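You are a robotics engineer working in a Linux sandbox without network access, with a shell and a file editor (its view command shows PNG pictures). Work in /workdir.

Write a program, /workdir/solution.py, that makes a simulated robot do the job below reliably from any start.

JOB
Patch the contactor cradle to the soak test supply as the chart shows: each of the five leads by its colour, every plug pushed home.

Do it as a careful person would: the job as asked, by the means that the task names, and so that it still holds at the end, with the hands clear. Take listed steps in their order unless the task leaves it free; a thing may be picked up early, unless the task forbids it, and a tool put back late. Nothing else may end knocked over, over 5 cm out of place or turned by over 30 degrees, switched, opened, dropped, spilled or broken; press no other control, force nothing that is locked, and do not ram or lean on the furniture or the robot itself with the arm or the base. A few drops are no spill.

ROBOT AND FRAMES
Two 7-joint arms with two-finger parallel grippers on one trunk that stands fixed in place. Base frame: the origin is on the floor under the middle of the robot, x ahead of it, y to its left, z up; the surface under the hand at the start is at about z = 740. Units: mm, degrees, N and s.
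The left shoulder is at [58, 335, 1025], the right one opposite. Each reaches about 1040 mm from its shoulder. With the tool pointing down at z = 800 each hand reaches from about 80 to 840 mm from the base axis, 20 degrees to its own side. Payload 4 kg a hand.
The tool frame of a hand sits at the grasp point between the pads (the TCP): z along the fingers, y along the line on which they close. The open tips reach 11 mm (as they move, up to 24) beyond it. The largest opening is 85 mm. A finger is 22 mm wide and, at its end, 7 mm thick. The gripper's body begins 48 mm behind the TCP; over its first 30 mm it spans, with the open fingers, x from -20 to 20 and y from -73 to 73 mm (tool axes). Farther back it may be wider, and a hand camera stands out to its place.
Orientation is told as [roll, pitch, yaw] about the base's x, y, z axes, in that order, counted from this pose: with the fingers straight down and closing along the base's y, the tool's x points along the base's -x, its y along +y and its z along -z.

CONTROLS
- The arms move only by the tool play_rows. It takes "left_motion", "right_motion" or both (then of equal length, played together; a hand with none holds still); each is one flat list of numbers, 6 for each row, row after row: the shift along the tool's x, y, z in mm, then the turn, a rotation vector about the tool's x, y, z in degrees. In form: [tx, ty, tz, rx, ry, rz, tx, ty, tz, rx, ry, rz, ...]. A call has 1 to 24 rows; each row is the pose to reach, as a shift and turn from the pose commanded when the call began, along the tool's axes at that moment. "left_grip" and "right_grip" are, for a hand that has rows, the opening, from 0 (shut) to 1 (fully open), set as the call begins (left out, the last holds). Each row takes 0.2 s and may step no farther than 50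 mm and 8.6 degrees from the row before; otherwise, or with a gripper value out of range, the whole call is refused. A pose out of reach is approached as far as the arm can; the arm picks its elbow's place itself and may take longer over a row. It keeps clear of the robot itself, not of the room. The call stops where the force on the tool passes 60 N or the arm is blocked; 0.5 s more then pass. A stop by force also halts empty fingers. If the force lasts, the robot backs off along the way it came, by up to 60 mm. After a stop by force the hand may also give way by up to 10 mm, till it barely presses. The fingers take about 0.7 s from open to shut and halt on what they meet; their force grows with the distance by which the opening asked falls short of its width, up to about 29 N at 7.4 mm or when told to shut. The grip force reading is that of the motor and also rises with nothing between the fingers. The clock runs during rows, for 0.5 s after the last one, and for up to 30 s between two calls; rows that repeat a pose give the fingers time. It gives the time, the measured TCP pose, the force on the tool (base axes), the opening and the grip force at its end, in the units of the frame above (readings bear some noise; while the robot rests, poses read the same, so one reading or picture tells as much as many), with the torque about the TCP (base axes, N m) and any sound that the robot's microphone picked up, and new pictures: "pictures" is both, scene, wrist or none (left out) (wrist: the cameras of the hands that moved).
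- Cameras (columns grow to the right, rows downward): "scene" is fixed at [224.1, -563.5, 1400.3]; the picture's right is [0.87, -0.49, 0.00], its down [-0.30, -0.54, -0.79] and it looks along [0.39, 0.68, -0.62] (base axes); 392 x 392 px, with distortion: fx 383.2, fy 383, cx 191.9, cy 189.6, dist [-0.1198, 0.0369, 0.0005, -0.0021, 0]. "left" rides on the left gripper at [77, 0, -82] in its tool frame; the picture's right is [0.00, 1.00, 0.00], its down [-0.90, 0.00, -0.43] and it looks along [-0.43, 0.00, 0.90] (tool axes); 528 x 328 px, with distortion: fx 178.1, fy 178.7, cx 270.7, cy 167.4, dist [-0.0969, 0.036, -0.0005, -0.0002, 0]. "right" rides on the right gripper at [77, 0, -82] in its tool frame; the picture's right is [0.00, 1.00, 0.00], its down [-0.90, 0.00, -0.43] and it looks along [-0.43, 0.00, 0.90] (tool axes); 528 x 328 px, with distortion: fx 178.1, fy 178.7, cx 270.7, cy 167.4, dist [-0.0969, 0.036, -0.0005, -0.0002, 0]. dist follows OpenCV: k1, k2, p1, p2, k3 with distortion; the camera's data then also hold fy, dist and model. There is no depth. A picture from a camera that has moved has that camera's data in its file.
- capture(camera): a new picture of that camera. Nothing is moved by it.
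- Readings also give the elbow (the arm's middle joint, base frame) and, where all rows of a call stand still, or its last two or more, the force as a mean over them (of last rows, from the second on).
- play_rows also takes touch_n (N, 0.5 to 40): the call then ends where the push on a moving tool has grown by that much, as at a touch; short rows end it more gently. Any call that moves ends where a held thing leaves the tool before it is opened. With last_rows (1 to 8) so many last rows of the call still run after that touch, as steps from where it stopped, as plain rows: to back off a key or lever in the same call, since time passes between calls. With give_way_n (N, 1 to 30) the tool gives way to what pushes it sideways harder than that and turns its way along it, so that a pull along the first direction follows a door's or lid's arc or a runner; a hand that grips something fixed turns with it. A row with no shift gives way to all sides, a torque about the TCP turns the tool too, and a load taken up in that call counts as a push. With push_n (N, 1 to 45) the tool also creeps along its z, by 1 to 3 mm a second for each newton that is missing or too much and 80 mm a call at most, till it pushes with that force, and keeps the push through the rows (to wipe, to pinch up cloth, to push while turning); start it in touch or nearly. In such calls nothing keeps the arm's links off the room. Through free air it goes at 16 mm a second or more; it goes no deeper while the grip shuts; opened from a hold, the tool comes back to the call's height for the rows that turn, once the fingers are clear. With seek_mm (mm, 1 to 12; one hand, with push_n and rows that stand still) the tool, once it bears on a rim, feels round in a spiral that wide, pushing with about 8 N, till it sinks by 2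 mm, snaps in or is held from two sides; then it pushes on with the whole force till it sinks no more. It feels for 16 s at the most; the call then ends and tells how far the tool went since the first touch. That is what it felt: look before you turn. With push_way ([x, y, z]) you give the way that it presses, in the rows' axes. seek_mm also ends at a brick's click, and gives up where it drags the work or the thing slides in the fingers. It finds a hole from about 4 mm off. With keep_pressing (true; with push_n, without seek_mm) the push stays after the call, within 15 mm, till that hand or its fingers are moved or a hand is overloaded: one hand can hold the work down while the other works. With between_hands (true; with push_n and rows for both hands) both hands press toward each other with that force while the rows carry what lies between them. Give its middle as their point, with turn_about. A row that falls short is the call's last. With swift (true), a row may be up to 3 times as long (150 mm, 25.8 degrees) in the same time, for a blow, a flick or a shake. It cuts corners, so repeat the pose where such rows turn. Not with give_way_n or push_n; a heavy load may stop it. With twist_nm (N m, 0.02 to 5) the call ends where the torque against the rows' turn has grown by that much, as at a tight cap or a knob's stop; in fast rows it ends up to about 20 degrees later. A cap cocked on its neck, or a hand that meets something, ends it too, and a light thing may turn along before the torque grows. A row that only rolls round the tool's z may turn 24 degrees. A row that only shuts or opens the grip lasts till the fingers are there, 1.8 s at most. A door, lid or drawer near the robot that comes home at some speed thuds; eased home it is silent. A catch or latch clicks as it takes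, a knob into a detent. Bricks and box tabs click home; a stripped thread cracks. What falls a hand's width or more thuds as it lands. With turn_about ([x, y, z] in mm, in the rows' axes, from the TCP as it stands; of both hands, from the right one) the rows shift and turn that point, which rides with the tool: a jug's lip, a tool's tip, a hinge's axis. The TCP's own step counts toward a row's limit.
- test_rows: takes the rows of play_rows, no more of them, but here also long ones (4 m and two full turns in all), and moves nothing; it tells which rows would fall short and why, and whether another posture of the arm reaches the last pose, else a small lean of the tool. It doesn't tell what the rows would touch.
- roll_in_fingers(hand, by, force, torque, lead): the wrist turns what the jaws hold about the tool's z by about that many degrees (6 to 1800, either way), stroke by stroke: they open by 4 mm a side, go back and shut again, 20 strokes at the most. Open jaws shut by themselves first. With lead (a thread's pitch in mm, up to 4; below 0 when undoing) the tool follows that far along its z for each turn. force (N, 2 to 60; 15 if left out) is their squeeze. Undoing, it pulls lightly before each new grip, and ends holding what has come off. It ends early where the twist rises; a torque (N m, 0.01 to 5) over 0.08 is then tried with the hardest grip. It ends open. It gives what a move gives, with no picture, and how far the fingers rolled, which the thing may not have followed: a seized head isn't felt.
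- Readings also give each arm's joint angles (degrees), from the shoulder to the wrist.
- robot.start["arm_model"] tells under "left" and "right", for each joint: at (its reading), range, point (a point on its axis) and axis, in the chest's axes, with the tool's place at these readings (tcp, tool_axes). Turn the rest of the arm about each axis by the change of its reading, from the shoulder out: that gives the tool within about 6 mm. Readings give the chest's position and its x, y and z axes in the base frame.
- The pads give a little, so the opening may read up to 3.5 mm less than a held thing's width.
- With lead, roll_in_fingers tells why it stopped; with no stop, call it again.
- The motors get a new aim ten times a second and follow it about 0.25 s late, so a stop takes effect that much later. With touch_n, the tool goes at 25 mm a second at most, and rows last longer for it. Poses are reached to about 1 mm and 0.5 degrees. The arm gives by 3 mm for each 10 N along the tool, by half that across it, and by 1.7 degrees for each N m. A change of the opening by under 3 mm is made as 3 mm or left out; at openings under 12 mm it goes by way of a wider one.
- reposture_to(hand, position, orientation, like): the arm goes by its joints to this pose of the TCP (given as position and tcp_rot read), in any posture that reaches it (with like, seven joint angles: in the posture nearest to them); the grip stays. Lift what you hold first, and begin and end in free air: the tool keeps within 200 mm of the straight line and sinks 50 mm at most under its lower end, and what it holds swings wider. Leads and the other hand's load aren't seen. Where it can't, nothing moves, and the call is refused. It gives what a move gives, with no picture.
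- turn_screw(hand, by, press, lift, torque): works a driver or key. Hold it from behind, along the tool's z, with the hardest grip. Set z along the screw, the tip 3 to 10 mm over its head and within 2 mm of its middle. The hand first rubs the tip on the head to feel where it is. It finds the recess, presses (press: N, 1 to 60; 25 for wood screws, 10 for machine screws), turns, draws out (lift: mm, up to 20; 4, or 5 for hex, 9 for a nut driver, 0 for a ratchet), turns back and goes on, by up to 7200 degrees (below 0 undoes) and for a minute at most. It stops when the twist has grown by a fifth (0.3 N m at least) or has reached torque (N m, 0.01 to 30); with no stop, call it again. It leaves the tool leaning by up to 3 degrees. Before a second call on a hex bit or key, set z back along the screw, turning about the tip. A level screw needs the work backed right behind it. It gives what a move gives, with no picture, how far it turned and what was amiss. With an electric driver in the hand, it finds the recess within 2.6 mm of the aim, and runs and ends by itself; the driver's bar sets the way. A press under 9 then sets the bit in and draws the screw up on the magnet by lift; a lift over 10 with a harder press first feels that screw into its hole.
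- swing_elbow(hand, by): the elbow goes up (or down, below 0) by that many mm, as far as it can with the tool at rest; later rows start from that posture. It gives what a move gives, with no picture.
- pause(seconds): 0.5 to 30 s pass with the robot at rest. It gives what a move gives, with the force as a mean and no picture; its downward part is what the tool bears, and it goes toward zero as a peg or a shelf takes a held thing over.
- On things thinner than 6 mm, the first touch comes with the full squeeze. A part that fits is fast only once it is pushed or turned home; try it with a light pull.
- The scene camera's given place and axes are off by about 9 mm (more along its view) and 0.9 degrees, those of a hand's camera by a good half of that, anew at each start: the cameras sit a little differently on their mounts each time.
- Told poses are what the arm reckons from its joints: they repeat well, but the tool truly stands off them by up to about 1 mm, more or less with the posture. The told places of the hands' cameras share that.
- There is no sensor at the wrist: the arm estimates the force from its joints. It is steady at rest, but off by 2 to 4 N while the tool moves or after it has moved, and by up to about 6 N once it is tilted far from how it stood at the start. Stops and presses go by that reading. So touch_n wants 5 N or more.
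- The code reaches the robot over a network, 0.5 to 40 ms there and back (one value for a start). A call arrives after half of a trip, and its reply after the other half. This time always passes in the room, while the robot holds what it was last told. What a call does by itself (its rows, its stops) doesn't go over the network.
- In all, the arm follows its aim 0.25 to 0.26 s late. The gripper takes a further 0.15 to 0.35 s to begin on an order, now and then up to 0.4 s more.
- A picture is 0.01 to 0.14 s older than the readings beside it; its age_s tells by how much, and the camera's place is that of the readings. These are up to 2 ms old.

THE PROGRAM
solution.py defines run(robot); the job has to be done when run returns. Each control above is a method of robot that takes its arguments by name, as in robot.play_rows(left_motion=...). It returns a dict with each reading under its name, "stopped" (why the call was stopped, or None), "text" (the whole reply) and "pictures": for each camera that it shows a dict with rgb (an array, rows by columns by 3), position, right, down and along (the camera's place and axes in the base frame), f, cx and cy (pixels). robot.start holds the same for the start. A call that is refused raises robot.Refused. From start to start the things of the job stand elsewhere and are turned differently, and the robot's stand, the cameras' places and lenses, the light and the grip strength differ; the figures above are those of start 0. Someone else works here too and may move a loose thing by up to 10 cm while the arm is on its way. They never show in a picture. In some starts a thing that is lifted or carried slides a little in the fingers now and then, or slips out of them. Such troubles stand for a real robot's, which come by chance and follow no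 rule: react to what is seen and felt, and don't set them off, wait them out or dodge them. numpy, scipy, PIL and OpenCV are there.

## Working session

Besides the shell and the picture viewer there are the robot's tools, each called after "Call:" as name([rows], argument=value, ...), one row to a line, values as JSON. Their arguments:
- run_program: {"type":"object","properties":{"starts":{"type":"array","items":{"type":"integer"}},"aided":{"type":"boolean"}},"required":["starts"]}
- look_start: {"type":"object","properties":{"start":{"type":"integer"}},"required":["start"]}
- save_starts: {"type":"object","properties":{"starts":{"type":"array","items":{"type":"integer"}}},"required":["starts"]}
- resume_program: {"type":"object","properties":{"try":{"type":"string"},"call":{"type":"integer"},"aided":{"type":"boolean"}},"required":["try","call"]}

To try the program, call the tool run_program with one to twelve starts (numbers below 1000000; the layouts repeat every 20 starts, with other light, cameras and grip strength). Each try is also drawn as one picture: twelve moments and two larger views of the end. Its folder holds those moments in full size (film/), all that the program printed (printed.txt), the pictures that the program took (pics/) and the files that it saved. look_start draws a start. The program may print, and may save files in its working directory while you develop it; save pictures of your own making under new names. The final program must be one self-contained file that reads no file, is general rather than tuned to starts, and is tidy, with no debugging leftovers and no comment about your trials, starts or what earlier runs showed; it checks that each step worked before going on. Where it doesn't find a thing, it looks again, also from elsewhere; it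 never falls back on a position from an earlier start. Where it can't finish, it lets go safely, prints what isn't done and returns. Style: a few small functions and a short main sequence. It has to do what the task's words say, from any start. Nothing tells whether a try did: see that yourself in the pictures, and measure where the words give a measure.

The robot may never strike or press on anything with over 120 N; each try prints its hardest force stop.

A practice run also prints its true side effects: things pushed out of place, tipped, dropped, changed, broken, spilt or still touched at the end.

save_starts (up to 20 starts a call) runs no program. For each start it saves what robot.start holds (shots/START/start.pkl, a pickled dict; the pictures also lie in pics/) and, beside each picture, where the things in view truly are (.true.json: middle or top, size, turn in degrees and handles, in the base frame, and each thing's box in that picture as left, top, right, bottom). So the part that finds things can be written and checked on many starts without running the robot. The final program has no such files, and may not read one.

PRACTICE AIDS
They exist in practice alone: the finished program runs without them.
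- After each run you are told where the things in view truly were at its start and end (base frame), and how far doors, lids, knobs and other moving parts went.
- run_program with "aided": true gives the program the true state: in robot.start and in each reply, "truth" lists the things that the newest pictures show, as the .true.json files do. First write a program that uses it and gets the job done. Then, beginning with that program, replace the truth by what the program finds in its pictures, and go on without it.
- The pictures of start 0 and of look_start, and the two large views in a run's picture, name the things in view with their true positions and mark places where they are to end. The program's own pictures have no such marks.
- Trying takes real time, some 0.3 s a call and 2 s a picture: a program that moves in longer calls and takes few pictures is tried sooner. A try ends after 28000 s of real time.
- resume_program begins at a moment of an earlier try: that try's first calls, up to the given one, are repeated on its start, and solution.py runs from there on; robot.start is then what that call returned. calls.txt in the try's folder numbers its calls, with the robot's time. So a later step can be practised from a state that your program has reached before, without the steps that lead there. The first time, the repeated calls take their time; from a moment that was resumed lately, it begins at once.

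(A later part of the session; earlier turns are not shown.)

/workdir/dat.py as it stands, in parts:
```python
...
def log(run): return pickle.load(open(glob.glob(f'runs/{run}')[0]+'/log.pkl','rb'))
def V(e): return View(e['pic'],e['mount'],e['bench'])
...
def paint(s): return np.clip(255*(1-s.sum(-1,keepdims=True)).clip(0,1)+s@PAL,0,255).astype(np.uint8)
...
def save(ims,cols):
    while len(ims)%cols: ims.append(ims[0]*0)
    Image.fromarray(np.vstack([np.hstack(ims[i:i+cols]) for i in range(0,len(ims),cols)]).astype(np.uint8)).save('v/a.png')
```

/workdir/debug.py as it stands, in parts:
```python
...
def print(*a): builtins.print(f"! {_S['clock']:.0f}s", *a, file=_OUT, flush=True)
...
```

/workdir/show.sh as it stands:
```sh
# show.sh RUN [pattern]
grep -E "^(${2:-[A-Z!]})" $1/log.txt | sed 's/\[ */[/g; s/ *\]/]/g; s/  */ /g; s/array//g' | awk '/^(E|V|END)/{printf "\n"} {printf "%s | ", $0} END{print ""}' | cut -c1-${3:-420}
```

View /workdir/start0/pics/000_scene.png

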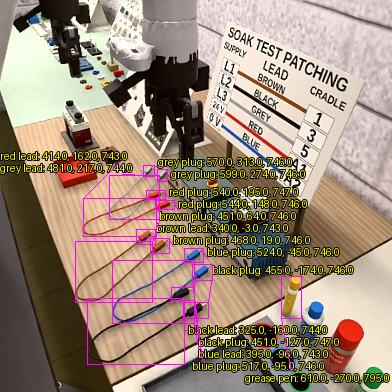

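```bash
cd /workdir && cat core.py | head -220 && cat aided.py && ls runs/010_start0 runs/009_start3 runs/008_start0
```

```text
"""Patch the contactor cradle to the soak test supply with the five leads."""
import cv2
import numpy as np
from scipy.optimize import least_squares
from scipy.spatial.transform import Rotation

# The chart: lead colour -> (supply socket, cradle socket); the sockets as labelled from left to right.
CHART = {"brown": ("L1", "1"), "red": ("24 V", "A1"), "blue": ("0 V", "A2"), "black": ("L2", "3"), "grey": ("L3", "5")}
LABELS = {"supply": ("L1", "L2", "L3", "24 V", "0 V"), "cradle": ("A1", "1", "3", "5", "A2")}

BENCH_Z = 740.0
SOCKET_PITCH, SOCKET_HEIGHT, SOCKET_DISC = 36.0, 38.0, 15.5
PLUG_HALF, PLUG_FRONT, PLUG_TIP = 6.5, 15.0, 33.0
TILT = 12.0
UP = np.array([0.0, 0.0, 1.0])


def turn(axes, *angles):
    return Rotation.from_euler(axes, angles[0] if len(angles) == 1 else angles, degrees=True).as_matrix()


def tool_axes(yaw, tilt=TILT):
    return turn("yz", -tilt, yaw) @ np.diag([-1.0, 1.0, -1.0])


def heading(yaw):
    return turn("z", yaw)[:, 0]


class Trouble(Exception):
    pass


class View:
    """A picture with its camera model."""

    def __init__(self, picture, mount=np.zeros(6)):
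        self.picture, self.rgb = picture, picture["rgb"]
        axes = np.stack([picture["right"], picture["down"], picture["along"]], 1)
        self.origin = picture["position"] + axes @ mount[:3]
        self.axes = axes @ Rotation.from_rotvec(mount[3:], degrees=True).as_matrix()
        self.matrix = np.array([[picture["f"], 0, picture["cx"]], [0, picture["fy"], picture["cy"]], [0, 0, 1]])
        self.dist = np.asarray(picture["dist"], float)

    def project(self, points):
        local = (np.asarray(points) - self.origin) @ self.axes
        depth = np.maximum(local[..., 2], 1.0)
        x, y = local[..., 0] / depth, local[..., 1] / depth
        k1, k2, p1, p2, k3 = self.dist
        r = np.minimum(x * x + y * y, 9.0)
        gain = 1 + r * (k1 + r * (k2 + r * k3))
        u = x * gain + 2 * p1 * x * y + p2 * (r + 2 * x * x)
        v = y * gain + p1 * (r + 2 * y * y) + 2 * p2 * x * y
        return np.stack([u, v], -1) * np.diag(self.matrix)[:2] + self.matrix[:2, 2]

    def on_plane(self, pixels, point, normal):
        pixels = np.asarray(pixels, float).reshape(-1, 1, 2)
        flat = cv2.undistortPointsIter(pixels, self.matrix, self.dist, None, None, (3, 30, 1e-6))[:, 0]
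        rays = np.c_[flat, np.ones(len(flat))] @ self.axes.T
        return self.origin + rays * ((point - self.origin) @ normal / (rays @ normal))[:, None]


class Hand:
    def __init__(self, robot, name):
        self.robot, self.name, self.side = robot, name, 1 if name == "left" else -1
        self.reply = robot.start
        self.aim = self.pose
        self.mount = np.zeros(6)
        self.boxes = {}

    def read(self, what):
        return np.array(self.reply[f"{self.name}_{what}"])

    @property
    def pose(self):
        return self.read("position"), turn("xyz", *self.read("tcp_rot")) @ tool_axes(0, 0)

    def move(self, position=None, axes=None, opening=None, step=35.0, **options):
        """Go in a straight line; returns whether the call ran to its end."""
        start, start_axes = self.aim
        position = start if position is None else np.asarray(position, float)
        axes = start_axes if axes is None else axes
        twist = Rotation.from_matrix(start_axes.T @ axes).as_rotvec(degrees=True)
        whole = np.r_[start_axes.T @ (position - start), twist]
        count = int(np.ceil(max(np.linalg.norm(whole[:3]) / step, np.linalg.norm(twist) / 7, 1)))
        if count > 24:
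            middle = start_axes @ Rotation.from_rotvec(twist / 2, degrees=True).as_matrix()
            return (self.move((start + position) / 2, middle, opening, step, **options)
                    and self.move(position, axes, None, step, **options))
        options[f"{self.name}_motion"] = np.outer(np.arange(1, count + 1) / count, whole).ravel().tolist()
        if opening is not None:
            options[f"{self.name}_grip"] = opening / 85.0
        self.reply = self.robot.play_rows(**options)
        self.aim = self.pose if self.reply["stopped"] else (position, axes)
        DEBUG(self, position)
        return not self.reply["stopped"]

    def look(self):
        reply = self.robot.capture(camera=self.name)
        SHOT(self, reply)
        return View(reply["pictures"][self.name], self.mount)

    def park(self):
        self.move(np.r_[self.aim[0][:2], max(self.aim[0][2], 900.0)])
        self.move([330, 520 * self.side, 1030], tool_axes(0, 0), step=45)


def dark_discs(view):
    """Outlines of the dark ellipses on a light ground."""
    grey = view.rgb.astype(np.float32).mean(2)
    ground = cv2.morphologyEx(grey, cv2.MORPH_CLOSE, cv2.getStructuringElement(cv2.MORPH_ELLIPSE, (31, 31)))
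    fine = cv2.resize(grey / (ground + 1), None, fx=4, fy=4, interpolation=cv2.INTER_CUBIC)
    found = []
    for level in (0.55, 0.45, 0.65):
        for outline in cv2.findContours((fine < level).astype(np.uint8), cv2.RETR_LIST, cv2.CHAIN_APPROX_NONE)[0]:
            if 40 < len(outline) < 500 and cv2.contourArea(outline, True) < -150:
                centre, size, angle = cv2.fitEllipse(outline)
                offsets = (outline[:, 0] - centre) @ turn("z", angle)[:2, :2]
                outline = (outline[:, 0] + 0.5) / 4 - 0.5
                if (np.linalg.norm(offsets / np.maximum(size, 1) * 2, axis=1).std() < 0.05
                        and all(np.linalg.norm(outline.mean(0) - other.mean(0)) > 3 for other in found)):
                    found.append(outline)
    return found


def disc_centre(view, outline, point, normal):
    """The middle of an outline laid on an upright face, if it has a socket's size there."""
    across = np.cross(UP, normal)
    offset = view.on_plane(outline, point, normal) - point
    (a, b), size, _ = cv2.fitEllipse(np.c_[offset @ across, offset[:, 2]].astype(np.float32))
    return point + a * across + b * UP if np.abs(np.array(size) - SOCKET_DISC).max() < 3 else None


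def box_sockets(box):
    """The five sockets, left to right, of a box given as x, y, z of the middle one and the yaw of a plug in it."""
    return box[:3] + np.outer(np.arange(2, -3, -1) * SOCKET_PITCH, heading(box[3] + 90))


def find_boxes(view):
    """Rows of five sockets, told apart by the colour of the box's top."""
    outlines = dark_discs(view)
    level = UP * (BENCH_Z + SOCKET_HEIGHT)
    points = np.array([view.on_plane(o.mean(0), level, UP)[0] for o in outlines]).reshape(-1, 3)
    boxes = {}
    for left in points:
        for right in points:
            span = left - right
            if span[1] < 100 or abs(np.linalg.norm(span) - 4 * SOCKET_PITCH) > 14:
                continue
            box = np.r_[(left + right) / 2, np.degrees(np.arctan2(-span[0], span[1]))]
            gaps = np.linalg.norm(np.linspace(left, right, 5)[:, None] - points, axis=2)
            if gaps.min(1).max() > 4 or any(disc_centre(view, outlines[i], points[i], heading(box[3])) is None
                                            for i in gaps.argmin(1)):
                continue
            top = view.project(np.linspace(left, right, 40) + 32 * UP + 15 * heading(box[3])).astype(np.float32)
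            _, green, blue = np.median(cv2.remap(view.rgb, top[None], None, cv2.INTER_LINEAR)[0], axis=0)
            boxes["cradle" if blue > 1.1 * green else "supply"] = box
    return boxes


def search_boxes(hand):
    boxes = {}
    for x, y in ((440, -30), (440, -130), (440, 100), (390, 0), (470, -80), (470, 50)):
        hand.move([x, y, 930], tool_axes(0, 28), 85)
        boxes.update(find_boxes(hand.look()))
        if len(boxes) == 2:
            return boxes
    raise Trouble("the sockets were not found")


def sight_sockets(view, boxes, within):
    seen = []
    outlines = dark_discs(view)
    for name, box in boxes.items():
        for outline in outlines:
            centre = disc_centre(view, outline, box[:3], heading(box[3]))
            if centre is not None:
                gaps = np.linalg.norm(box_sockets(box) - centre, axis=1)
                if gaps.min() < within:
                    seen.append((name, gaps.argmin(), view.project(centre)))
    return seen


def survey(hand, boxes):
    """Fit the boxes' places and the camera's seat on this hand to views from several sides."""
    middle = np.mean(list(boxes.values()), axis=0)
    sights = []
    for back, aside, height, yaw, tilt in ((110, -90, 75, 30, 12), (100, -60, 45, 0, 25), (90, 0, 90, 0, 0),
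                                           (100, 60, 45, 0, 25), (110, 90, 75, -30, 12), (80, 0, 45, 0, 12)):
        place = middle[:3] + turn("z", middle[3]) @ [-back, aside, height]
        place[1] = hand.side * max(hand.side * place[1], -130)
        hand.move(place, tool_axes(middle[3] + yaw, tilt), 85)
        view = hand.look()
        sights.append((view.picture, sight_sockets(view, boxes, 14)))

    def unpack(values):
        return values[:6], dict(zip(boxes, values[6:].reshape(-1, 4)))

    def errors(values):
        mount, guess = unpack(values)
        sockets = {name: box_sockets(box) for name, box in guess.items()}
        out = [mount / [30, 30, 30, 3, 3, 3], [box[2] - BENCH_Z - SOCKET_HEIGHT for box in guess.values()]]
        for picture, seen in sights:
            view = View(picture, mount)
            out += [view.project(sockets[name][index]) - pixel for name, index, pixel in seen]
        return np.concatenate(out)

    fit = least_squares(errors, np.r_[np.zeros(6), np.ravel(list(boxes.values()))], loss="soft_l1")
    hand.mount, hand.boxes = unpack(fit.x)
    print("SURVEY", hand.name, hand.mount.round(2), hand.boxes, [len(s) for _, s in sights], fit.fun.std())


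def socket_pose(hand, label):
    for name, labels in LABELS.items():
        if label in labels:
            box = hand.boxes[name]
            return box_sockets(box)[labels.index(label)], box[3]

import pickle
np.set_printoptions(precision=1, suppress=True, linewidth=200)
LOG=[]; TAG=['']
import builtins
OUT=open('log.txt','w')
def print(*a): builtins.print(*a,file=OUT,flush=True)
def DEBUG(h, p):
    r=h.reply
    print(f"  {h.name[0]} {r['clock']:.0f}s", np.array(p), '->', h.read('position'), h.read('tcp_rot'), 'F', h.read('force'), 'w', h.read('width'), h.read('gripper_force'), (r['stopped'] or '')[:70], [l for l in r['text'].split('\n') if l.startswith('heard')] or '')
def SHOT(h, reply):
    LOG.append(dict(tag=TAG[0], hand=h.name, pic=reply['pictures'][h.name], truth=reply.get('truth'), mount=h.mount, pose=h.pose, width=h.read('width'), boxes=h.boxes))
def plugs(colour):
    out=[]
    for t in LOG[-1]['truth']:
        if t['name']==colour+' plug' and t['centre'][2]<768:
            yaw=t['yaw']+90; out.append((np.array(t['centre'])-4*heading(yaw),yaw,t))
    return out
def strain(h,p,yaw):
    w=np.r_[p[:2],p[2]+20]-310*tool_axes(yaw)[:,2]
    return np.linalg.norm(w-[58,335*h.side,1025])
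def held(h,colour):
    P,R=h.pose
    for t in LOG[-1]['truth']:
        if t['name']==colour+' plug' and np.linalg.norm(t['centre']-P)<40:
            e=np.radians(t['tilt']-90); ax=heading(t['yaw']+90)*np.cos(e)+UP*np.sin(e)
            tip=R.T@(t['centre']+29*ax-P)
            print('   HELD',TAG[0],tool_axes(0)@tip,t['tilt'],h.read('width')); return tip,90-t['tilt']
    print('   HELD nothing')
def run(robot):
    hands=[Hand(robot,n) for n in ('left','right')]
    try:
        hands[0].park()
        TAG[0]='search'; boxes=search_boxes(hands[1]); print(boxes)
        TAG[0]='survey'; survey(hands[1],boxes); hands[1].park()
        hands[0].move([400,150,930],tool_axes(0)); survey(hands[0],boxes)
        h=hands[0]
        mid=np.mean(list(boxes.values()),axis=0)
        for colour,labels in CHART.items():
            todo=list(labels)
            for k in range(2):
                TAG[0]='over'
                ps=[]
                h.move([mid[0]-120,h.side*max(h.side*mid[1],-130),950],tool_axes(0,5),85); h.look(); ps=plugs(colour)
                if not ps: print('NOT SEEN',colour); continue
                ps.sort(key=lambda c:-c[0][1])
                if len(ps)==2 and len(todo)==2:
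                    ss=[socket_pose(h,l)[0] for l in todo]
                    cost=[np.linalg.norm(ps[i][0]-ss[i])+(1000 if (ss[i][1]-ps[1-i][0][1])*(1-2*i)<20 else 0) for i in (0,1)]
                    i=int(np.argmin(cost)); p,yaw,t=ps[i]; label=todo[i]
                else: p,yaw,t=ps[0]; label=todo[0]
                todo.remove(label)
                s,syaw=socket_pose(h,label)
                cost=lambda g:max(strain(g,p,yaw),strain(g,s-20*heading(syaw),syaw))
                g=min(hands,key=lambda g:cost(g)-(25 if g is h else 0))
                print('JOB',colour,label,t['centre'],yaw,t['tilt'],g.name,int(cost(g)))
                if g is not h: h.park(); h=g; h.move([400,150*h.side,930],tool_axes(0))
                s,syaw=socket_pose(h,label)
                u=heading(yaw)
                TAG[0]='hover'
                h.move(np.r_[p[:2]-7*u[:2],880],tool_axes(yaw),22); h.look()
                h.move(np.r_[p[:2]-7*u[:2],830]); h.look()
                c=plugs(colour)
                if c: p,yaw,t=min(c,key=lambda c:np.linalg.norm(c[0]-p)); u=heading(yaw)
                h.move(np.r_[p[:2]-7*u[:2],790],tool_axes(yaw))
                h.move(np.r_[p[:2]-7*u[:2],767.5],step=6,touch_n=8)
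                TAG[0]='down'; h.look()
                h.move(opening=0)
                P,R=h.pose
                tip=R.T@(np.r_[(P+40*u)[:2],746.5]-P)
                if abs(h.read('width')-13)>1.5: print('BADGRIP',colour,label,h.read('width'))
                TAG[0]='shut'; h.look()
                h.move(h.aim[0]+3*UP-35*u,step=15)
                h.move(h.aim[0]+60*UP,step=20)
                TAG[0]='lifted'; h.look(); held(h,colour)
                R=tool_axes(syaw); n=heading(syaw)
                at=lambda gap: s-gap*n-R@tip
                h.move(at(45)+35*UP,R,step=25,touch_n=None) if 0 else h.move(at(45)+35*UP,R,step=25)
                h.move(at(20)); TAG[0]='aim'; h.look()
                q=held(h,colour)
                if q is None: h.move(h.aim[0]+80*UP-30*n); continue
                if np.abs(q[0]-tip).max()>2 or abs(q[1])>3:
                    tip=q[0]; R=tool_axes(syaw,np.clip(TILT+q[1],3,30)); h.move(at(20),R); h.look(); held(h,colour)
                h.move(at(4))
                ok=h.move(at(-6),step=2,touch_n=9)
                snapped=False
                for i in range(14):
                    h.move(h.aim[0]+4*n,step=2)
                    if 'snap' in h.reply['text']: snapped=True; break
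                    if -h.read('force')@n>36: break
                print('RESULT',colour,label,ok,snapped,'depth',(h.pose[0]+h.pose[1]@tip-s))
                h.move(*h.pose)
                h.move(opening=21)
                h.move(h.aim[0]+70*UP-15*n); TAG[0]='after'; h.look(); print('   HELD END',[t['centre']-s for t in LOG[-1]['truth'] if t['name']==colour+' plug' and np.linalg.norm(t['centre']-s)<40],h.read('force'))
                h.move(h.aim[0]+50*UP-30*n)
        TAG[0]='end'
        h.move([mid[0]-120,h.side*max(h.side*mid[1],-130),950],tool_axes(0,5),85); h.look()
        h.park()
    finally:
        pickle.dump(LOG,open('log.pkl','wb'))
runs/008_start0:
calls.txt
film
film.png
log.pkl
log.txt
pics
printed.txt
solution.py

runs/009_start3:
calls.txt
film
film.png
log.txt
pics
printed.txt
solution.py

runs/010_start0:
calls.txt
film
film.png
log.pkl
log.txt
pics
printed.txt
solution.py
```

```bash
cd /workdir && for r in runs/008_start0 runs/008_start13 runs/008_start16 runs/008_start5 runs/009_start3 runs/009_start5 runs/009_start8; do echo "== $r"; grep -E "^(JOB|RESULT|BADGRIP|NOT|   HELD END|   HELD nothing)" $r/log.txt | sed 's/\[ */[/g; s/ *\]/]/g; s/  */ /g; s/array//g' | awk '/^JOB/{printf "\n"} {printf "%s | ", $0} END{print ""}' | cut -c1-200; tail -1 $r/calls.txt | cut -c1-80; done 2>&1 | head -70
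```

```text
== runs/008_start0

JOB brown 1 [468.0, 19.0, 746.0] 21.0 90 right 549 | RESULT brown 1 True True depth [16.2 -0. 0.] |  HELD END [([-12. , -0.5, -0.1])] [0.8 -0.3 -1.] | 
JOB brown L1 [462.0, 83.0, 746.0] 49.0 90 left 474 | RESULT brown L1 True True depth [14.3 -1.1 -0.4] |  HELD END [([-13.7, -2.5, -0.1])] [0.9 0.2 1.] | 
JOB red A1 [544.0, 148.0, 746.0] 5.0 90 left 565 | RESULT red A1 True True depth [16.8 -0.5 -0.2] |  HELD END [([-12.8, -2. , -0.1])] [-0.2 -0.4 0.4] | 
JOB red 24 V [539.0, 202.0, 747.0] 18.0 89 left 512 | RESULT red 24 V True True depth [15.7 -1. -0.1] |  HELD END [([-12.7, -2.5, -0.1])] [-1.3 2.8 -2.9] | 
JOB blue A2 [517.0, -95.0, 746.0] 15.0 90 right 498 | RESULT blue A2 True True depth [15.8 -0.3 -0.3] |  HELD END [([-12.9, -0.5, -0.1])] [1.1 0.5 0.9] | 
JOB blue 0 V [515.0, -44.0, 746.0] 23.0 90 left 567 | RESULT blue 0 V True True depth [15.8 -1.1 -0.4] |  HELD END [([-12.7, -2.5, -0.1])] [-0.8 -0.3 0.7] | 
JOB black L2 [444.0, -133.0, 746.0] 4.0 90 left 571 | RESULT black L2 True True depth [15. -1.4 -0.1] |  HELD END [([-12.7, -2.5, -0.1])] [-0.1 -1.3 -0.6] | 
JOB black 3 [444.0, -143.0, 747.0] -71.0 90 right 530 | RESULT black 3 True True depth [16.3 -0.3 -0.4] |  HELD END [([-12. , -0.5, -0.1])] [1.3 -0.1 0.2] | 
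JOB grey 5 [577.0, 252.0, 746.0] 52.0 90 left 635 | BADGRIP grey 5 0.0 |  HELD nothing |  HELD nothing | 
JOB grey L3 [544.0, 281.0, 746.0] 51.0 90 left 497 | RESULT grey L3 True True depth [16.3 -1.4 -0.5] |  HELD END [([-13.7, -2.5, -0.1])] [0. 0. 0.3] | 
324 325.3 s play_rows
== runs/008_start13

JOB brown 1 [566.0, -34.0, 746.0] -34.0 90 right 568 | RESULT brown 1 True True depth [15.5 -1.5 0.1] |  HELD END [([-13.6, -0.6, 0.])] [0.5 -0.5 -3.8] | 
JOB brown L1 [592.0, 10.0, 746.0] -36.0 90 left 558 | RESULT brown L1 True True depth [15.9 -1.6 -0.4] |  HELD END [([-13.7, -1.9, -0.1])] [-0.1 -0.2 -0.2] | 
JOB red A1 [568.0, 148.0, 746.0] 6.0 90 left 635 | BADGRIP red A1 2.4 |  HELD nothing |  HELD nothing | 
JOB red 24 V [499.0, 173.0, 749.0] 204.0 81 left 580 | BADGRIP red 24 V 0.0 |  HELD nothing |  HELD nothing | 
JOB blue A2 [576.0, -137.0, 746.0] -8.0 90 right 528 | RESULT blue A2 True True depth [15.5 -2. -0.2] |  HELD END [([-13.5, -1.6, 0.])] [1. 0.8 -2.1] | 
JOB blue 0 V [584.0, -86.0, 746.0] 16.0 90 right 620 | RESULT blue 0 V False False depth [13.9 -1.2 -2.2] |  HELD END [([-16.6, -1.4, 0.])] [1.3 2.2 -2.2] | 
JOB black L2 [512.0, -202.0, 746.0] 31.0 90 right 687 | RESULT black L2 False False depth [2.5 4.5 -5.3] |  HELD END [] [3.3 0. -0.1] | 
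JOB black 3 [615.0, 129.0, 748.0] 28.0 83 right 659 | RESULT black 3 True True depth [15.5 -1.5 -0.7] |  HELD END [([-13.6, -1.6, 0.])] [2.1 1.6 -1.3] | 
JOB grey 5 [553.0, 162.0, 747.0] 6.0 92 right 651 | RESULT grey 5 False True depth [15.4 -1.3 -1.1] |  HELD END [([-13.6, -1.6, 0.])] [2.3 1.3 -0.3] | 
JOB grey L3 [503.0, 152.0, 746.0] 63.0 90 left 564 | BADGRIP grey L3 0.0 |  HELD nothing |  HELD nothing | 
312 321.7 s play_rows
== runs/008_start16

JOB brown 1 [541.0, 64.0, 746.0] 4.0 90 left 558 | RESULT brown 1 True True depth [16.9 -0.7 -0.2] |  HELD END [([-12.8, -0.6, -0.1])] [-0.7 0.9 0.9] | 
JOB brown L1 [538.0, 112.0, 746.0] 4.0 90 left 472 | RESULT brown L1 True True depth [16.3 -0.9 -0.1] |  HELD END [([-13.2, -0.7, 0.1])] [-1.9 -1.3 -0.3] | 
JOB red A1 [504.0, 165.0, 746.0] -15.0 90 left 538 | RESULT red A1 True True depth [15.7 -0.9 -0.2] |  HELD END [([-13.8, -0.6, -0.1])] [0.7 0.3 -0.7] | 
JOB red 24 V [552.0, 215.0, 746.0] -1.0 90 left 492 | RESULT red 24 V True True depth [16. -1. -0.2] |  HELD END [([-13. , -0.7, 0.1])] [0.7 0.8 0.6] | 
JOB blue A2 [541.0, -37.0, 746.0] 30.0 90 right 519 | RESULT blue A2 False False depth [-0. 0.5 -0.5] |  HELD END [] [-1.3 0.4 -1.5] | 
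JOB blue 0 V [522.0, 6.0, 746.0] 28.0 90 left 543 | RESULT blue 0 V True True depth [17.1 -0.8 -0.2] |  HELD END [([-12.9, -0.7, 0.1])] [0.5 -0.2 0.2] | 
JOB black L2 [510.0, -89.0, 747.0] -32.0 88 left 554 | RESULT black L2 True True depth [14.8 -0.8 -0.2] |  HELD END [([-14.1, -0.7, 0.1])] [0.8 -0.2 -0.1] | 
JOB black 3 [491.0, -95.0, 746.0] -65.0 90 left 579 | RESULT black 3 True True depth [14.5 -0.7 -0.5] |  HELD END [([-13.8, -0.6, -0.1])] [0.5 -0.1 -1.] | 
JOB grey 5 [541.0, 251.0, 746.0] 49.0 90 left 602 |  HELD nothing | 
JOB grey L3 [525.0, 313.0, 746.0] 50.0 90 left 481 | RESULT grey L3 True True depth [17.2 -0.8 -0.] |  HELD END [([-13. , -0.7, 0.1])] [0. 0. 0.1] | 
318 304.0 s play_rows
== runs/008_start5

JOB brown 1 [524.0, -119.0, 746.0] 3.0 90 right 531 | BADGRIP brown 1 0.0 |  HELD nothing |  HELD nothing | 
JOB brown L1 [522.0, -71.0, 746.0] 3.0 90 left 574 | RESULT brown L1 True True depth [14.4 -0.4 0.2] |  HELD END [([-13. , -0.4, 0.])] [-1.7 0.4 -0.1] | 
JOB red A1 [599.0, -39.0, 746.0] -4.0 90 right 562 | RESULT red A1 False False depth [1.1 0.5 -4.1] |  HELD END [] [0.4 -1.4 -1.5] | 
JOB red 24 V [613.0, 6.0, 746.0] 16.0 90 right 587 | RESULT red 24 V True True depth [15.2 -1.9 0.] |  HELD END [([-13.3, -2.6, 0.])] [0.5 -0.6 -1.1] | 
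JOB blue A2 [565.0, -231.0, 746.0] 22.0 90 right 510 | RESULT blue A2 True True depth [15.1 -1.7 -0.2] |  HELD END [([-13.6, -2.4, -0.1])] [0.1 -1. -0.6] | 
JOB blue 0 V [555.0, -178.0, 746.0] 34.0 90 right 568 | RESULT blue 0 V False False depth [1. 6.9 -8.7] |  HELD END [] [0.2 0. -1.2] | 
JOB black L2 [510.0, -302.0, 746.0] -1.0 90 right 623 | RESULT black L2 True True depth [16.3 -1.9 -1.] |  HELD END [([-17.9, -3.6, 0.])] [-0.1 0.8 -0.5] | 
JOB black 3 [485.0, -286.0, 747.0] -74.0 88 right 521 | BADGRIP black 3 0.0 |  HELD nothing |  HELD nothing | 
JOB grey 5 [582.0, 93.0, 746.0] -20.0 90 right 645 | BADGRIP grey 5 0.0 |  HELD nothing |  HELD nothing | 
JOB grey L3 [598.0, 138.0, 746.0] -20.0 90 left 612 | RESULT grey L3 False True depth [15. -0.2 0.2] |  HELD END [([-13.3, -0.5, 0.])] [0.6 0.4 -0.5] | 
313 315.8 s play_rows
== runs/009_start3

108 16.3 s test_rows
== runs/009_start5

108 25.7 s test_rows
== runs/009_start8

108 26.6 s test_rows
```

```bash
cd /workdir && bash show.sh runs/010_start0 2>/dev/null | head -30
```

```text
V right [-1.3 1. -2.2 -0.2 -0. 0.3] [([594.1, -70.4, 778.1, 0.]), ([594.1, 139.8, 778. , 0.1])] [216.2 171.4 133.4] | 
V left [0.4 4.3 8. 0. 0.6 -0.5] [([597. , -72. , 778.1, 1.1]), ([593.9, 138.1, 778. , 1.1])] [212.3 169.1 131.9] | 
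E brown r pic 21 call 59 [464. 17.7 745.8 20.7 0.9] true-fit [0.2 -0.2 0.2] tilt 90 | G along/up [0. -0.] strain 480 tip err [0.5 0.7 -0.1] tilt 90 | P depth 16.6 True off [0.7 -1.4] strain 564 | C brown 1 r 0.3 [-0. 0.5 -0.1] tilt 90 | 
E brown l pic 29 call 95 [452.9 67.9 745.4 50.8 0.1] true-fit [2. 2.2 0.6] tilt 90 | G along/up [0. -0.] strain 477 tip err [2.7 -0.3 0.9] tilt 90 | P depth -0.6 False off [-0.3 -0.9] strain 493 | P depth -0.6 False off [-0.5 1.5] strain 493 | P depth -0.7 False off [0.1 -4.] strain 493 | P depth 15.4 True off [3.4 -2.1] strain 493 | C brown L1 l -2.2 [1.5 2.1 -0.] tilt 91 | 
E red l pic 37 call 144 [540.4 143.8 745.8 5.5 -0.1] true-fit [-0. 3.8 0.2] tilt 90 | G along/up [-0. -0.] strain 465 tip err [-0.3 -0.9 0.2] tilt 90 | P depth -0.2 False off [-0.2 0.7] strain 585 | P depth -0.1 False off [-0.8 1.] strain 585 | P depth -0.0 False off [-0.5 -3.3] strain 585 | P depth 15.9 True off [3.5 -1.2] strain 585 | C red A1 l 1.4 [-1.6 2.3 -0.1] tilt 90 | 
E red l pic 45 call 193 [537.1 196. 745.9 16.1 0.1] true-fit [-0.1 3.1 1.1] tilt 89 | S 196 go_down stopped in row 11 (left hand): the force on the tool changed by as muc [-0.8 -0.3 0.8] | ! 211s red lead: something is under the fingers | 
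E red l pic 50 call 208 [538.6 196.1 746.4 20.8 0.4] true-fit [-0.4 2.8 0.6] tilt 89 | S 211 go_down stopped in row 10 (left hand): the force on the tool changed by as muc [-0.2 0. 1.2] | S 214 tug stopped in row 5 (left hand): the force on the tool changed by as much [2.9 1.7 1.2] | T tug done 216 | 
E red l pic 55 call 227 [538. 196.6 745.8 23.4 0.2] true-fit [0.5 2.9 1.2] tilt 89 | T tug done 235 | 
E red l pic 60 call 246 [517.3 130.4 746.6 55.3 -1.1] true-fit [2.3 2.4 -0.6] tilt 90 | G along/up [-3. 3.] strain 497 tip err [2.1 -0.3 1.1] tilt 90 | P depth -2.0 False off [0. -2.1] strain 532 | P depth -2.0 False off [0.3 1.] strain 532 | P depth -2.0 False off [-0.9 -3.9] strain 532 | P depth 14.2 True off [3.1 -0.9] strain 532 | C red 24 V l 0.4 [-0.6 2.1 -0.] tilt 91 | 
E blue r pic 68 call 296 [512.2 -96.6 746. 15.4 0.2] true-fit [0.8 -0.6 0.] tilt 90 | G along/up [-0. 0.] strain 452 tip err [0.6 -0.2 -0.] tilt 90 | P depth 16.4 True off [0.6 -0.9] strain 515 | C blue A2 r -0.0 [-0.1 0.5 -0.1] tilt 90 | ! 356s blue lead: the plug is not where it was seen | ! 365s blue lead: the plug is not where it was seen | ! 375s blue lead: the plug is not where it was seen | ! 385s blue lead: t
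E black r pic 106 call 396 [439.2 -135.7 745.7 3.7 1.] true-fit [0.9 0.4 0.3] tilt 90 | G along/up [0. -0.] strain 375 tip err [0.5 -0.3 -0.1] tilt 90 | P depth 15.8 True off [0.6 -0.7] strain 546 | C black 3 r -0.5 [-0.1 0.5 -0.1] tilt 89 | 
E black l pic 114 call 432 [476. -204.4 745.2 -34.5 1.] true-fit [-3.2 2.3 0.8] tilt 90 | G along/up [0. 0.] strain 623 tip err [-3. -1.2 0.2] tilt 90 | P depth 26.6 False off [0.8 -9.3] strain 504 | C black L2 l None [-26.6 -20.4 -32.] tilt 90 | 
E black l pic 122 call 471 [552.2 147.5 745.4 38.5 0.1] true-fit [1.6 2.5 0.6] tilt 90 | T tug done 479 | 
E black l pic 127 call 490 [529.6 116.8 746.6 30.7 -3.8] true-fit [0.7 3.2 2.4] tilt 79 | T tug done 498 | 
E black l pic 132 call 509 [465.6 82.5 746.2 71.9 -0.5] true-fit [3.2 1.9 1.8] tilt 82 | ! 552s black lead: the cord was missed | 
E black l pic 137 call 525 [465.7 83. 745.8 70.4 -0.7] true-fit [2.7 2. 2.2] tilt 82 | G along/up [3. 3.] strain 499 tip err [2.9 0. -1.2] tilt 82 | P depth -1.2 False off [-0.6 -1.5] strain 504 | P depth -1.4 False off [-0.2 0.4] strain 504 | P depth -1.0 False off [-0.2 -4.1] strain 504 | P depth -1.2 False off [1.8 -0.] strain 504 | P depth -1.2 False off [-2.4 -2.3] strain 504 | P depth -1.1 False off [-0.3 4.6] 
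E grey l pic 148 call 597 [531.4 235.7 746.4 59.8 -1.3] true-fit [3.1 2.3 -0.4] tilt 90 | H 603 tug heard: pop | T tug done 605 | 
E grey l pic 153 call 616 [567.2 210.6 746.4 48.2 -1.2] true-fit [1.2 2.2 -0.4] tilt 90 | T tug done 624 | 
E grey l pic 158 call 635 [546.1 184. 746.6 49.7 -0.5] true-fit [1.8 2.4 -0.6] tilt 90 | G along/up [-0. 0.] strain 491 tip err [2.4 -0.1 -0.] tilt 90 | P depth -5.0 False off [-1.9 -0.9] strain 655 | P depth -5.2 False off [-2. 2.1] strain 655 | P depth -5.2 False off [-1.4 -3.5] strain 655 | P depth -5.1 False off [-0.2 0.5] strain 655 | P depth -4.9 False off [-3.4 -0.1] strain 655 | P depth -5.1 False off [-1.4 4
E grey l pic 164 call 690 [542.8 173.4 747.7 69.3 0.3] true-fit [2.2 2.2 1.3] tilt 90 | ! 769s grey lead: the cord was missed | 
E grey l pic 169 call 706 [542.7 173.2 748. 69.6 0.9] true-fit [2.5 2.1 1.] tilt 90 | ! 786s grey lead: the cord was missed | 
E grey l pic 174 call 722 [542.8 173.2 747.6 69.5 0.9] true-fit [2.4 2.2 1.4] tilt 90 | ! 804s grey lead: the cord was missed | 
E grey l pic 179 call 738 [543.2 173.3 747.2 69. 0.] true-fit [2.2 2.6 1.8] tilt 90 | T tug done 746 | C brown L1 l None [-103.4 -41.9 -30.] tilt 84 | C black L2 l None [-162.9 -138.8 -27.] tilt 90 | C grey L3 l None [-34.6 18.8 -29.] tilt 90 | C red 24 V l 0.4 [-0.6 2.1 -0.] tilt 90 | C blue 0 V l None [-41.9 -84.1 -32.] tilt 90 | C red A1 l 1.8 [-1.6 2.3 -0.1] tilt 90 | C brown 1 l 1.6 [-2.3 2.3 -0.1] tilt 90 | C b
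E brown l pic 204 call 800 [475. 161.1 746.4 23.3 -2.6] true-fit [0.7 3.3 1.6] tilt 84 | G along/up [-0. -0.] strain 412 tip err [0.8 -0.5 -0.4] tilt 84 | P depth 1.2 False off [-0.3 -0.9] strain 493 | P depth 1.3 False off [0.1 0.3] strain 493 | P depth 1.4 False off [-0.2 -2.5] strain 493 | P depth 17.4 True off [3.3 -2.6] strain 493 | C brown L1 l -2.7 [1.5 2.1 -0.] tilt 90 | ! 931s blue lead: the plug is not wher
E black l pic 247 call 929 [424.5 45.1 748.6 92.1 1.1] true-fit [3.9 0.2 2.4] tilt 87 | T tug done 937 | 
E black l pic 252 call 948 [451. -27.2 746.9 92.2 0.4] true-fit [3.2 0.7 2.1] tilt 89 | G along/up [-0. -0.] strain 583 tip err [4. 0.1 1.8] tilt 89 | P depth -1.7 False off [-0.5 -2.] strain 504 | P depth -1.4 False off [-0.9 0.4] strain 504 | P depth -1.4 False off [-0.4 -3.4] strain 504 | P depth -1.0 False off [1.8 -2.1] strain 504 | P depth -1.3 False off [-2.1 -2.2] strain 504 | P depth -1.3 False off [-1. 5.] 
E black l pic 258 call 1009 [477.2 411.4 743.7 -81.5 -0.7] true-fit [412.9 -34.5 4.3] tilt 84 | ! 1108s black lead: the cord was not found | 
E black l pic 263 call 1020 [477.1 411.5 743.9 -81.2 -0.6] true-fit [412.9 -36.7 4.1] tilt 84 | ! 1119s black lead: the cord was not found | ! 1129s black lead: the plug is not where it was seen | ! 1141s black lead: the plug is not where it was seen | 
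E black l pic 278 call 1053 [477.4 411.5 743.6 -81. -0.9] true-fit [412.7 -37.8 4.4] tilt 84 | ! 1156s black lead: the place is out of reach | 
```

```bash
cd /workdir && grep -l seek_mm runs/*/solution.py *.py; grep -h "seek" runs/00[2-7]*/printed.txt | head; echo; sed -n '/ push /p' runs/010_start0/log.txt | head -24 | cut -c1-200; sed -n 1,30p runs/010_start0/printed.txt | cut -c1-300
```

```text
runs/003_start0/solution.py
runs/004_start0/solution.py
seek -> [554.3, 154.5, 829.1] [0.2, -16.5, 0.0] [-8.1, 0.8, -0.2] [-0.05, -0.06, 0.07] 12.7 28.5 None 57.6 ['the right tool went since the first touch: [0.1, 0.3, 0.5]']
seek -> [577.6, 212.5, 799.0] [-0.8, -6.4, 0.3] [-2.0, -1.0, -1.4] 12.7 29.3 stopped in row 3 (right hand): it sank and bears again, or is held from two sides; the commanded pose is now the measured one 70.1 ['the right tool went since the first touch: [23.4, 2.5, -3.5]', 'heard: snap', 'stopped in row 3 (right hand): it sank and bears again, or is held from two sides; the commanded pose is now the measured one']

  71 r 77s push [562.7 -34.1 799.5   0.1 -11.8  -0.3] e [-2.7  0.2 -0.4 -0.1  0.3  0.1] F [-6.1 -0.4  0.8] w 13.3 
  72 r 78s push [564.  -33.9 799.1   0.  -11.5  -0.2] e [-0.1  0.2  0.   0.   0.   0. ] F [-6.4 -0.3  0.8] w 13.3 
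  73 r 79s push [567.9 -33.7 799.1   0.  -11.5  -0.2] e [-3.  -0.  -0.1 -0.1  0.3  0. ] F [-12.6  -1.7   2.3] w 13.3 
  74 r 80s push [568.9 -33.7 799.   -0.1 -11.2  -0.2] e [-3.3 -0.1  0.3 -0.1  0.1  0.1] F [-17.5  -3.2   3.5] w 12.7 
  75 r 81s push [569.6 -33.8 799.3  -0.2 -11.1  -0.1] e [-2.4  0.3 -0.3 -0.2  0.3  0. ] F [-22.1  -4.1   5.6] w 13.3 
  76 r 82s push [571.2 -33.5 799.   -0.4 -10.8  -0.1] e [ 0.1 -0.  -0.1  0.1  0.1  0. ] F [-19.5  -3.9   4. ] w 13.3  heard: snap
  77 r 83s push [575.3 -33.5 798.9  -0.3 -10.7  -0.1] e [-3.7 -0.1 -0.1 -0.2  0.4  0.2] F [-26.3  -5.6   5.5] w 12.7 
  78 r 84s push [556.5 -33.1 798.1  -0.5 -10.3   0.1] e [14.8 -0.5 -0.1  0.6 -1.3 -0.3] F [-2.1  0.3 -0.6] w 12.7 
  107 l 119s push [560.2 209.4 799.8  -0.2 -11.8   1. ] e [-8.7 -0.7 -0.6  0.4  0.4 -0.2] F [-14.3  -0.5   4.4] w 12.7 
  108 l 120s push [555.5 208.8 799.2   0.2 -11.4   0.8] e [-3.8 -0.1 -0.1  0.1  0.4 -0.1] F [-22.    0.    6.8] w 12.7 
  109 l 121s push [539.2 208.  798.4   0.3 -11.    0.7] e [12.   1.1 -0.  -0.3 -1.2  0.2] F [-0.2 -1.4 -0.2] w 12.7 
  112 l 125s push [559.6 209.3 801.4  -0.2 -11.6   1.5] e [-7.8 -0.7 -0.5  0.2  0.8 -0.1] F [-15.2  -0.1   6. ] w 12.7 
  113 l 126s push [555.8 208.7 800.9   0.  -10.8   1.4] e [-3.9  0.   0.2  0.1  0.3 -0.1] F [-21.6   0.3   7.6] w 12.7 
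  114 l 127s push [540.2 208.1 800.8   0.1 -10.5   1.3] e [11.3  0.5  0.5 -0.3 -1.   0.2] F [-2.3  0.2  0.5] w 12.7 
  117 l 130s push [559.8 209.3 797.1   0.  -12.3   1. ] e [-8.3  0.  -1.3  0.1  0.8 -0.2] F [-15.1   0.3   4.9] w 12.7 
  118 l 131s push [555.5 209.4 795.8   0.1 -11.5   0.8] e [-3.9 -0.1  0.2  0.1  0.4  0. ] F [-21.    0.6   7. ] w 12.7 
  119 l 132s push [539.4 209.3 794.9   0.2 -11.1   0.8] e [11.8  0.2  0.4 -0.2 -1.1  0.2] F [-0.7 -0.2  0.9] w 12.7 
  122 l 136s push [560.5 211.9 799.7  -0.2 -11.9   1.3] e [-0.9  0.5 -1.5  0.1  0.3  0.3] F [-3.5  0.6  0.5] w 12.7 
  123 l 137s push [563.6 212.5 798.2  -0.1 -11.6   1.6] e [-1.9 -0.1 -0.2  0.   0.1 -0.1] F [-6.1  0.3  0.2] w 12.7 
  124 l 138s push [565.7 212.5 798.   -0.1 -11.5   1.5] e [-2.4 -0.1  0.3  0.1  0.3 -0.2] F [-10.    1.    0.8] w 12.7 
  125 l 138s push [567.3 212.5 798.3   0.  -11.2   1.3] e [ 0.3  0.  -0.2  0.   0.   0. ] F [-11.5   2.3   2.1] w 12.7  heard: snap
  126 l 139s push [571.6 212.6 798.1   0.  -11.2   1.3] e [-3.9 -0.1  0.1  0.1  0.2 -0.1] F [-18.2   2.3   4.2] w 12.7 
  127 l 140s push [571.7 212.6 798.2   0.1 -11.    1.2] e [-3.9  0.   0.   0.1  0.3 -0.2] F [-23.9   2.    6.3] w 12.7 
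  128 l 141s push [555.1 213.  796.7   0.2 -10.7   1. ] e [12.3 -0.3  0.9 -0.4 -1.   0.2] F [-1.9  1.1 -0.1] w 12.7 
```

View /workdir/runs/008_start16/film.png

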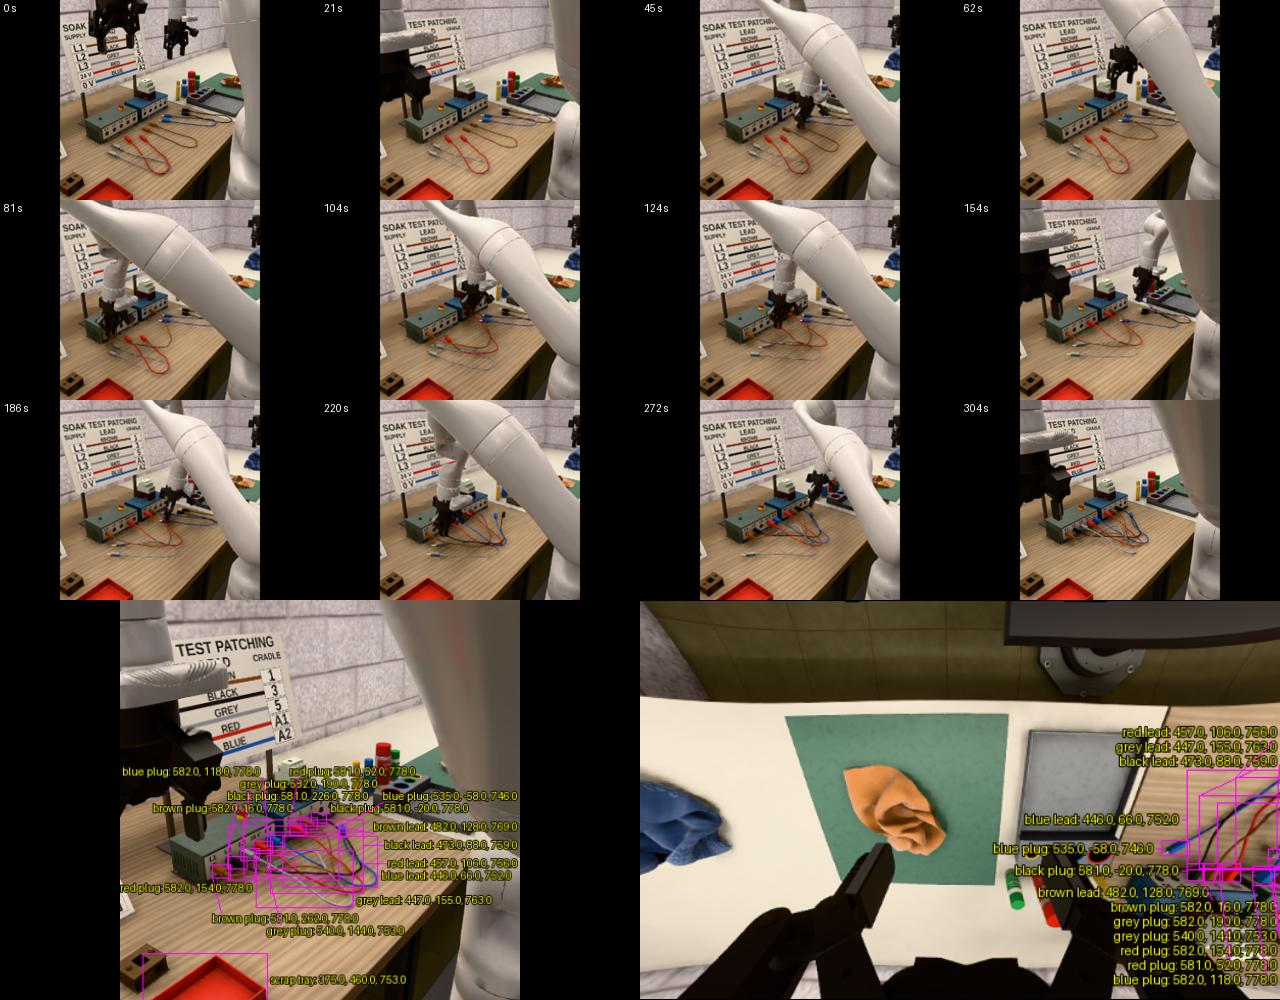

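```bash
cd /workdir && python - <<'E'
import re
for r in ('010_start0','010_start13'):
    L=[l for l in open(f'runs/{r}/log.txt') if l.startswith('  ')]
    n=0
    for i,l in enumerate(L[:-1]):
        e=[float(x) for x in re.search(r' e \[([^\]]*)\]',l).group(1).split()]
        if max(map(abs,e))>6 and 'push' not in l and 'stopped' not in l and n<4:
            n+=1; print(re.sub(' +',' ',l)[:150].strip()); print('   ->',re.sub(' +',' ',L[i+1])[:150].strip())
E
grep -E "^E black" runs/010_start13/log.txt | cut -c1-150; grep -h "^S" runs/010_start*/log.txt | cut -c1-130 | sed 's/^S [0-9]* //' | sort | uniq -c | sort -rn | head -8; sed -n 100,103p runs/010_start0/calls.txt | cut -c1-300
```

```text
1054 l 1156s go_down [476.8 415.1 845. 0. -11.1 -81. ] e [-0.2 -7.8 -1. -0.1 2.1 28.2] F [-0.7 -0.2 1.3] w 22.1
   -> 1055 l 1157s patch [476.6 407.3 844. -0.1 -9. -52.8] e [-0.1 -0.3 0. 0. 0.2 0. ] F [-0.6 -0.1 1.2] w 22.1
1318 l 1418s go_down [475.9 418.5 845. 0. -11.2 -80.5] e [ 0.4 -9.9 -0.3 -0.1 2. 28.1] F [-1.2 0.6 -0.3] w 22.1
   -> 1319 l 1418s patch [476.3 408.6 844.7 -0.1 -9.2 -52.4] e [0. 0.2 0.1 0. 0.1 0. ] F [-1.3 0.5 -0.3] w 22.1
446 l 523s take [ 428.5 -264.1 772.7 0. -13.2 165.7] e [-18.6 6.2 -1.4 0.1 0.5 0.3] F [-0.4 -0.6 -0.3] w 12.9
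   -> 447 l 524s take [ 409.9 -257.9 840. 0.1 -12.7 166. ] e [ -1.1 1.6 -23.6 0.6 0. -0.1] F [-0.6 0.2 -0.5] w 12.9
447 l 524s take [ 409.9 -257.9 840. 0.1 -12.7 166. ] e [ -1.1 1.6 -23.6 0.6 0. -0.1] F [-0.6 0.2 -0.5] w 12.9
   -> 449 l 528s insert [488.5 -51.3 827.7 0.3 -12.3 77.1] e [-0. -0. 0.7 -0.2 -0.2 0.1] F [0. 0.4 0.3] w 13.2
E black r pic 104 call 366 [ 509.4 -204.7  745.3   30.3    1. ] true-fit [-0.4  1.   0.7] tilt 90
E black r pic 109 call 385 [ 440.2 -242.1  745.3   29.1    1.6] true-fit [-0.6  0.5  0.7] tilt 90
E black r pic 114 call 404 [ 390.1 -255.5  745.5  164.7    0.1] true-fit [-11.1  -0.4   0.5] tilt 90
E black r pic 119 call 421 [ 390.9 -255.7  745.5  165.5    0.1] true-fit [-10.2  -0.3   0.5] tilt 90
E black l pic 124 call 440 [ 389.9 -255.   745.2  165.8    1.1] true-fit [-11.4   0.2   0.8] tilt 90
E black l pic 132 call 484 [614.2 113.  747.3   3.1  -1.4] true-fit [-15.2   0.6   5.7] tilt 102
E black l pic 137 call 500 [613.9 113.8 747.6   5.   -2.1] true-fit [-15.9   0.2   5.4] tilt 102
E black r pic 234 call 792 [ 407.4 -174.6  747.  -118.3    2.2] true-fit [ 0.2 -0.5  2. ] tilt 90
E black l pic 257 call 867 [529.5 366.9 746.  -79.   -0.7] true-fit [281.6  23.5   6. ] tilt 100
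E black l pic 262 call 878 [529.6 366.6 745.9 -78.7  -0.5] true-fit [281.5  21.8   6.1] tilt 100
      1 tug stopped in row 5 (left hand): the force on the tool changed by as much [2.9 1.7 1.2]
      1 push stopped in row 2 (left hand): the arm was blocked (hand on something o [-3.7 -1.2  1.9]
      1 go_down stopped in row 11 (left hand): the force on the tool changed by as muc [-0.8 -0.3  0.8]
      1 go_down stopped in row 10 (left hand): the force on the tool changed by as muc [-0.2  0.   1.2]
100 109.7 s play_rows
101 110.8 s play_rows
102 110.8 s capture
103 114.1 s play_rows
```

```bash
cd /workdir && python - <<'E'
from dat import *
L=log('010_start13'); ims=[]
for i in (114,115,116,132,133,134):
    v=V(L[i]); a=L[i]['pic']['rgb'][:200,114:414][::-1,::-1]; b=paint(v.shades)[:200,114:414][::-1,::-1]
    ims+=[cv2.resize(a,None,fx=1.2,fy=1.2),cv2.resize(b,None,fx=1.2,fy=1.2)]
save(ims,4)
E
```

```text
(no output)
```

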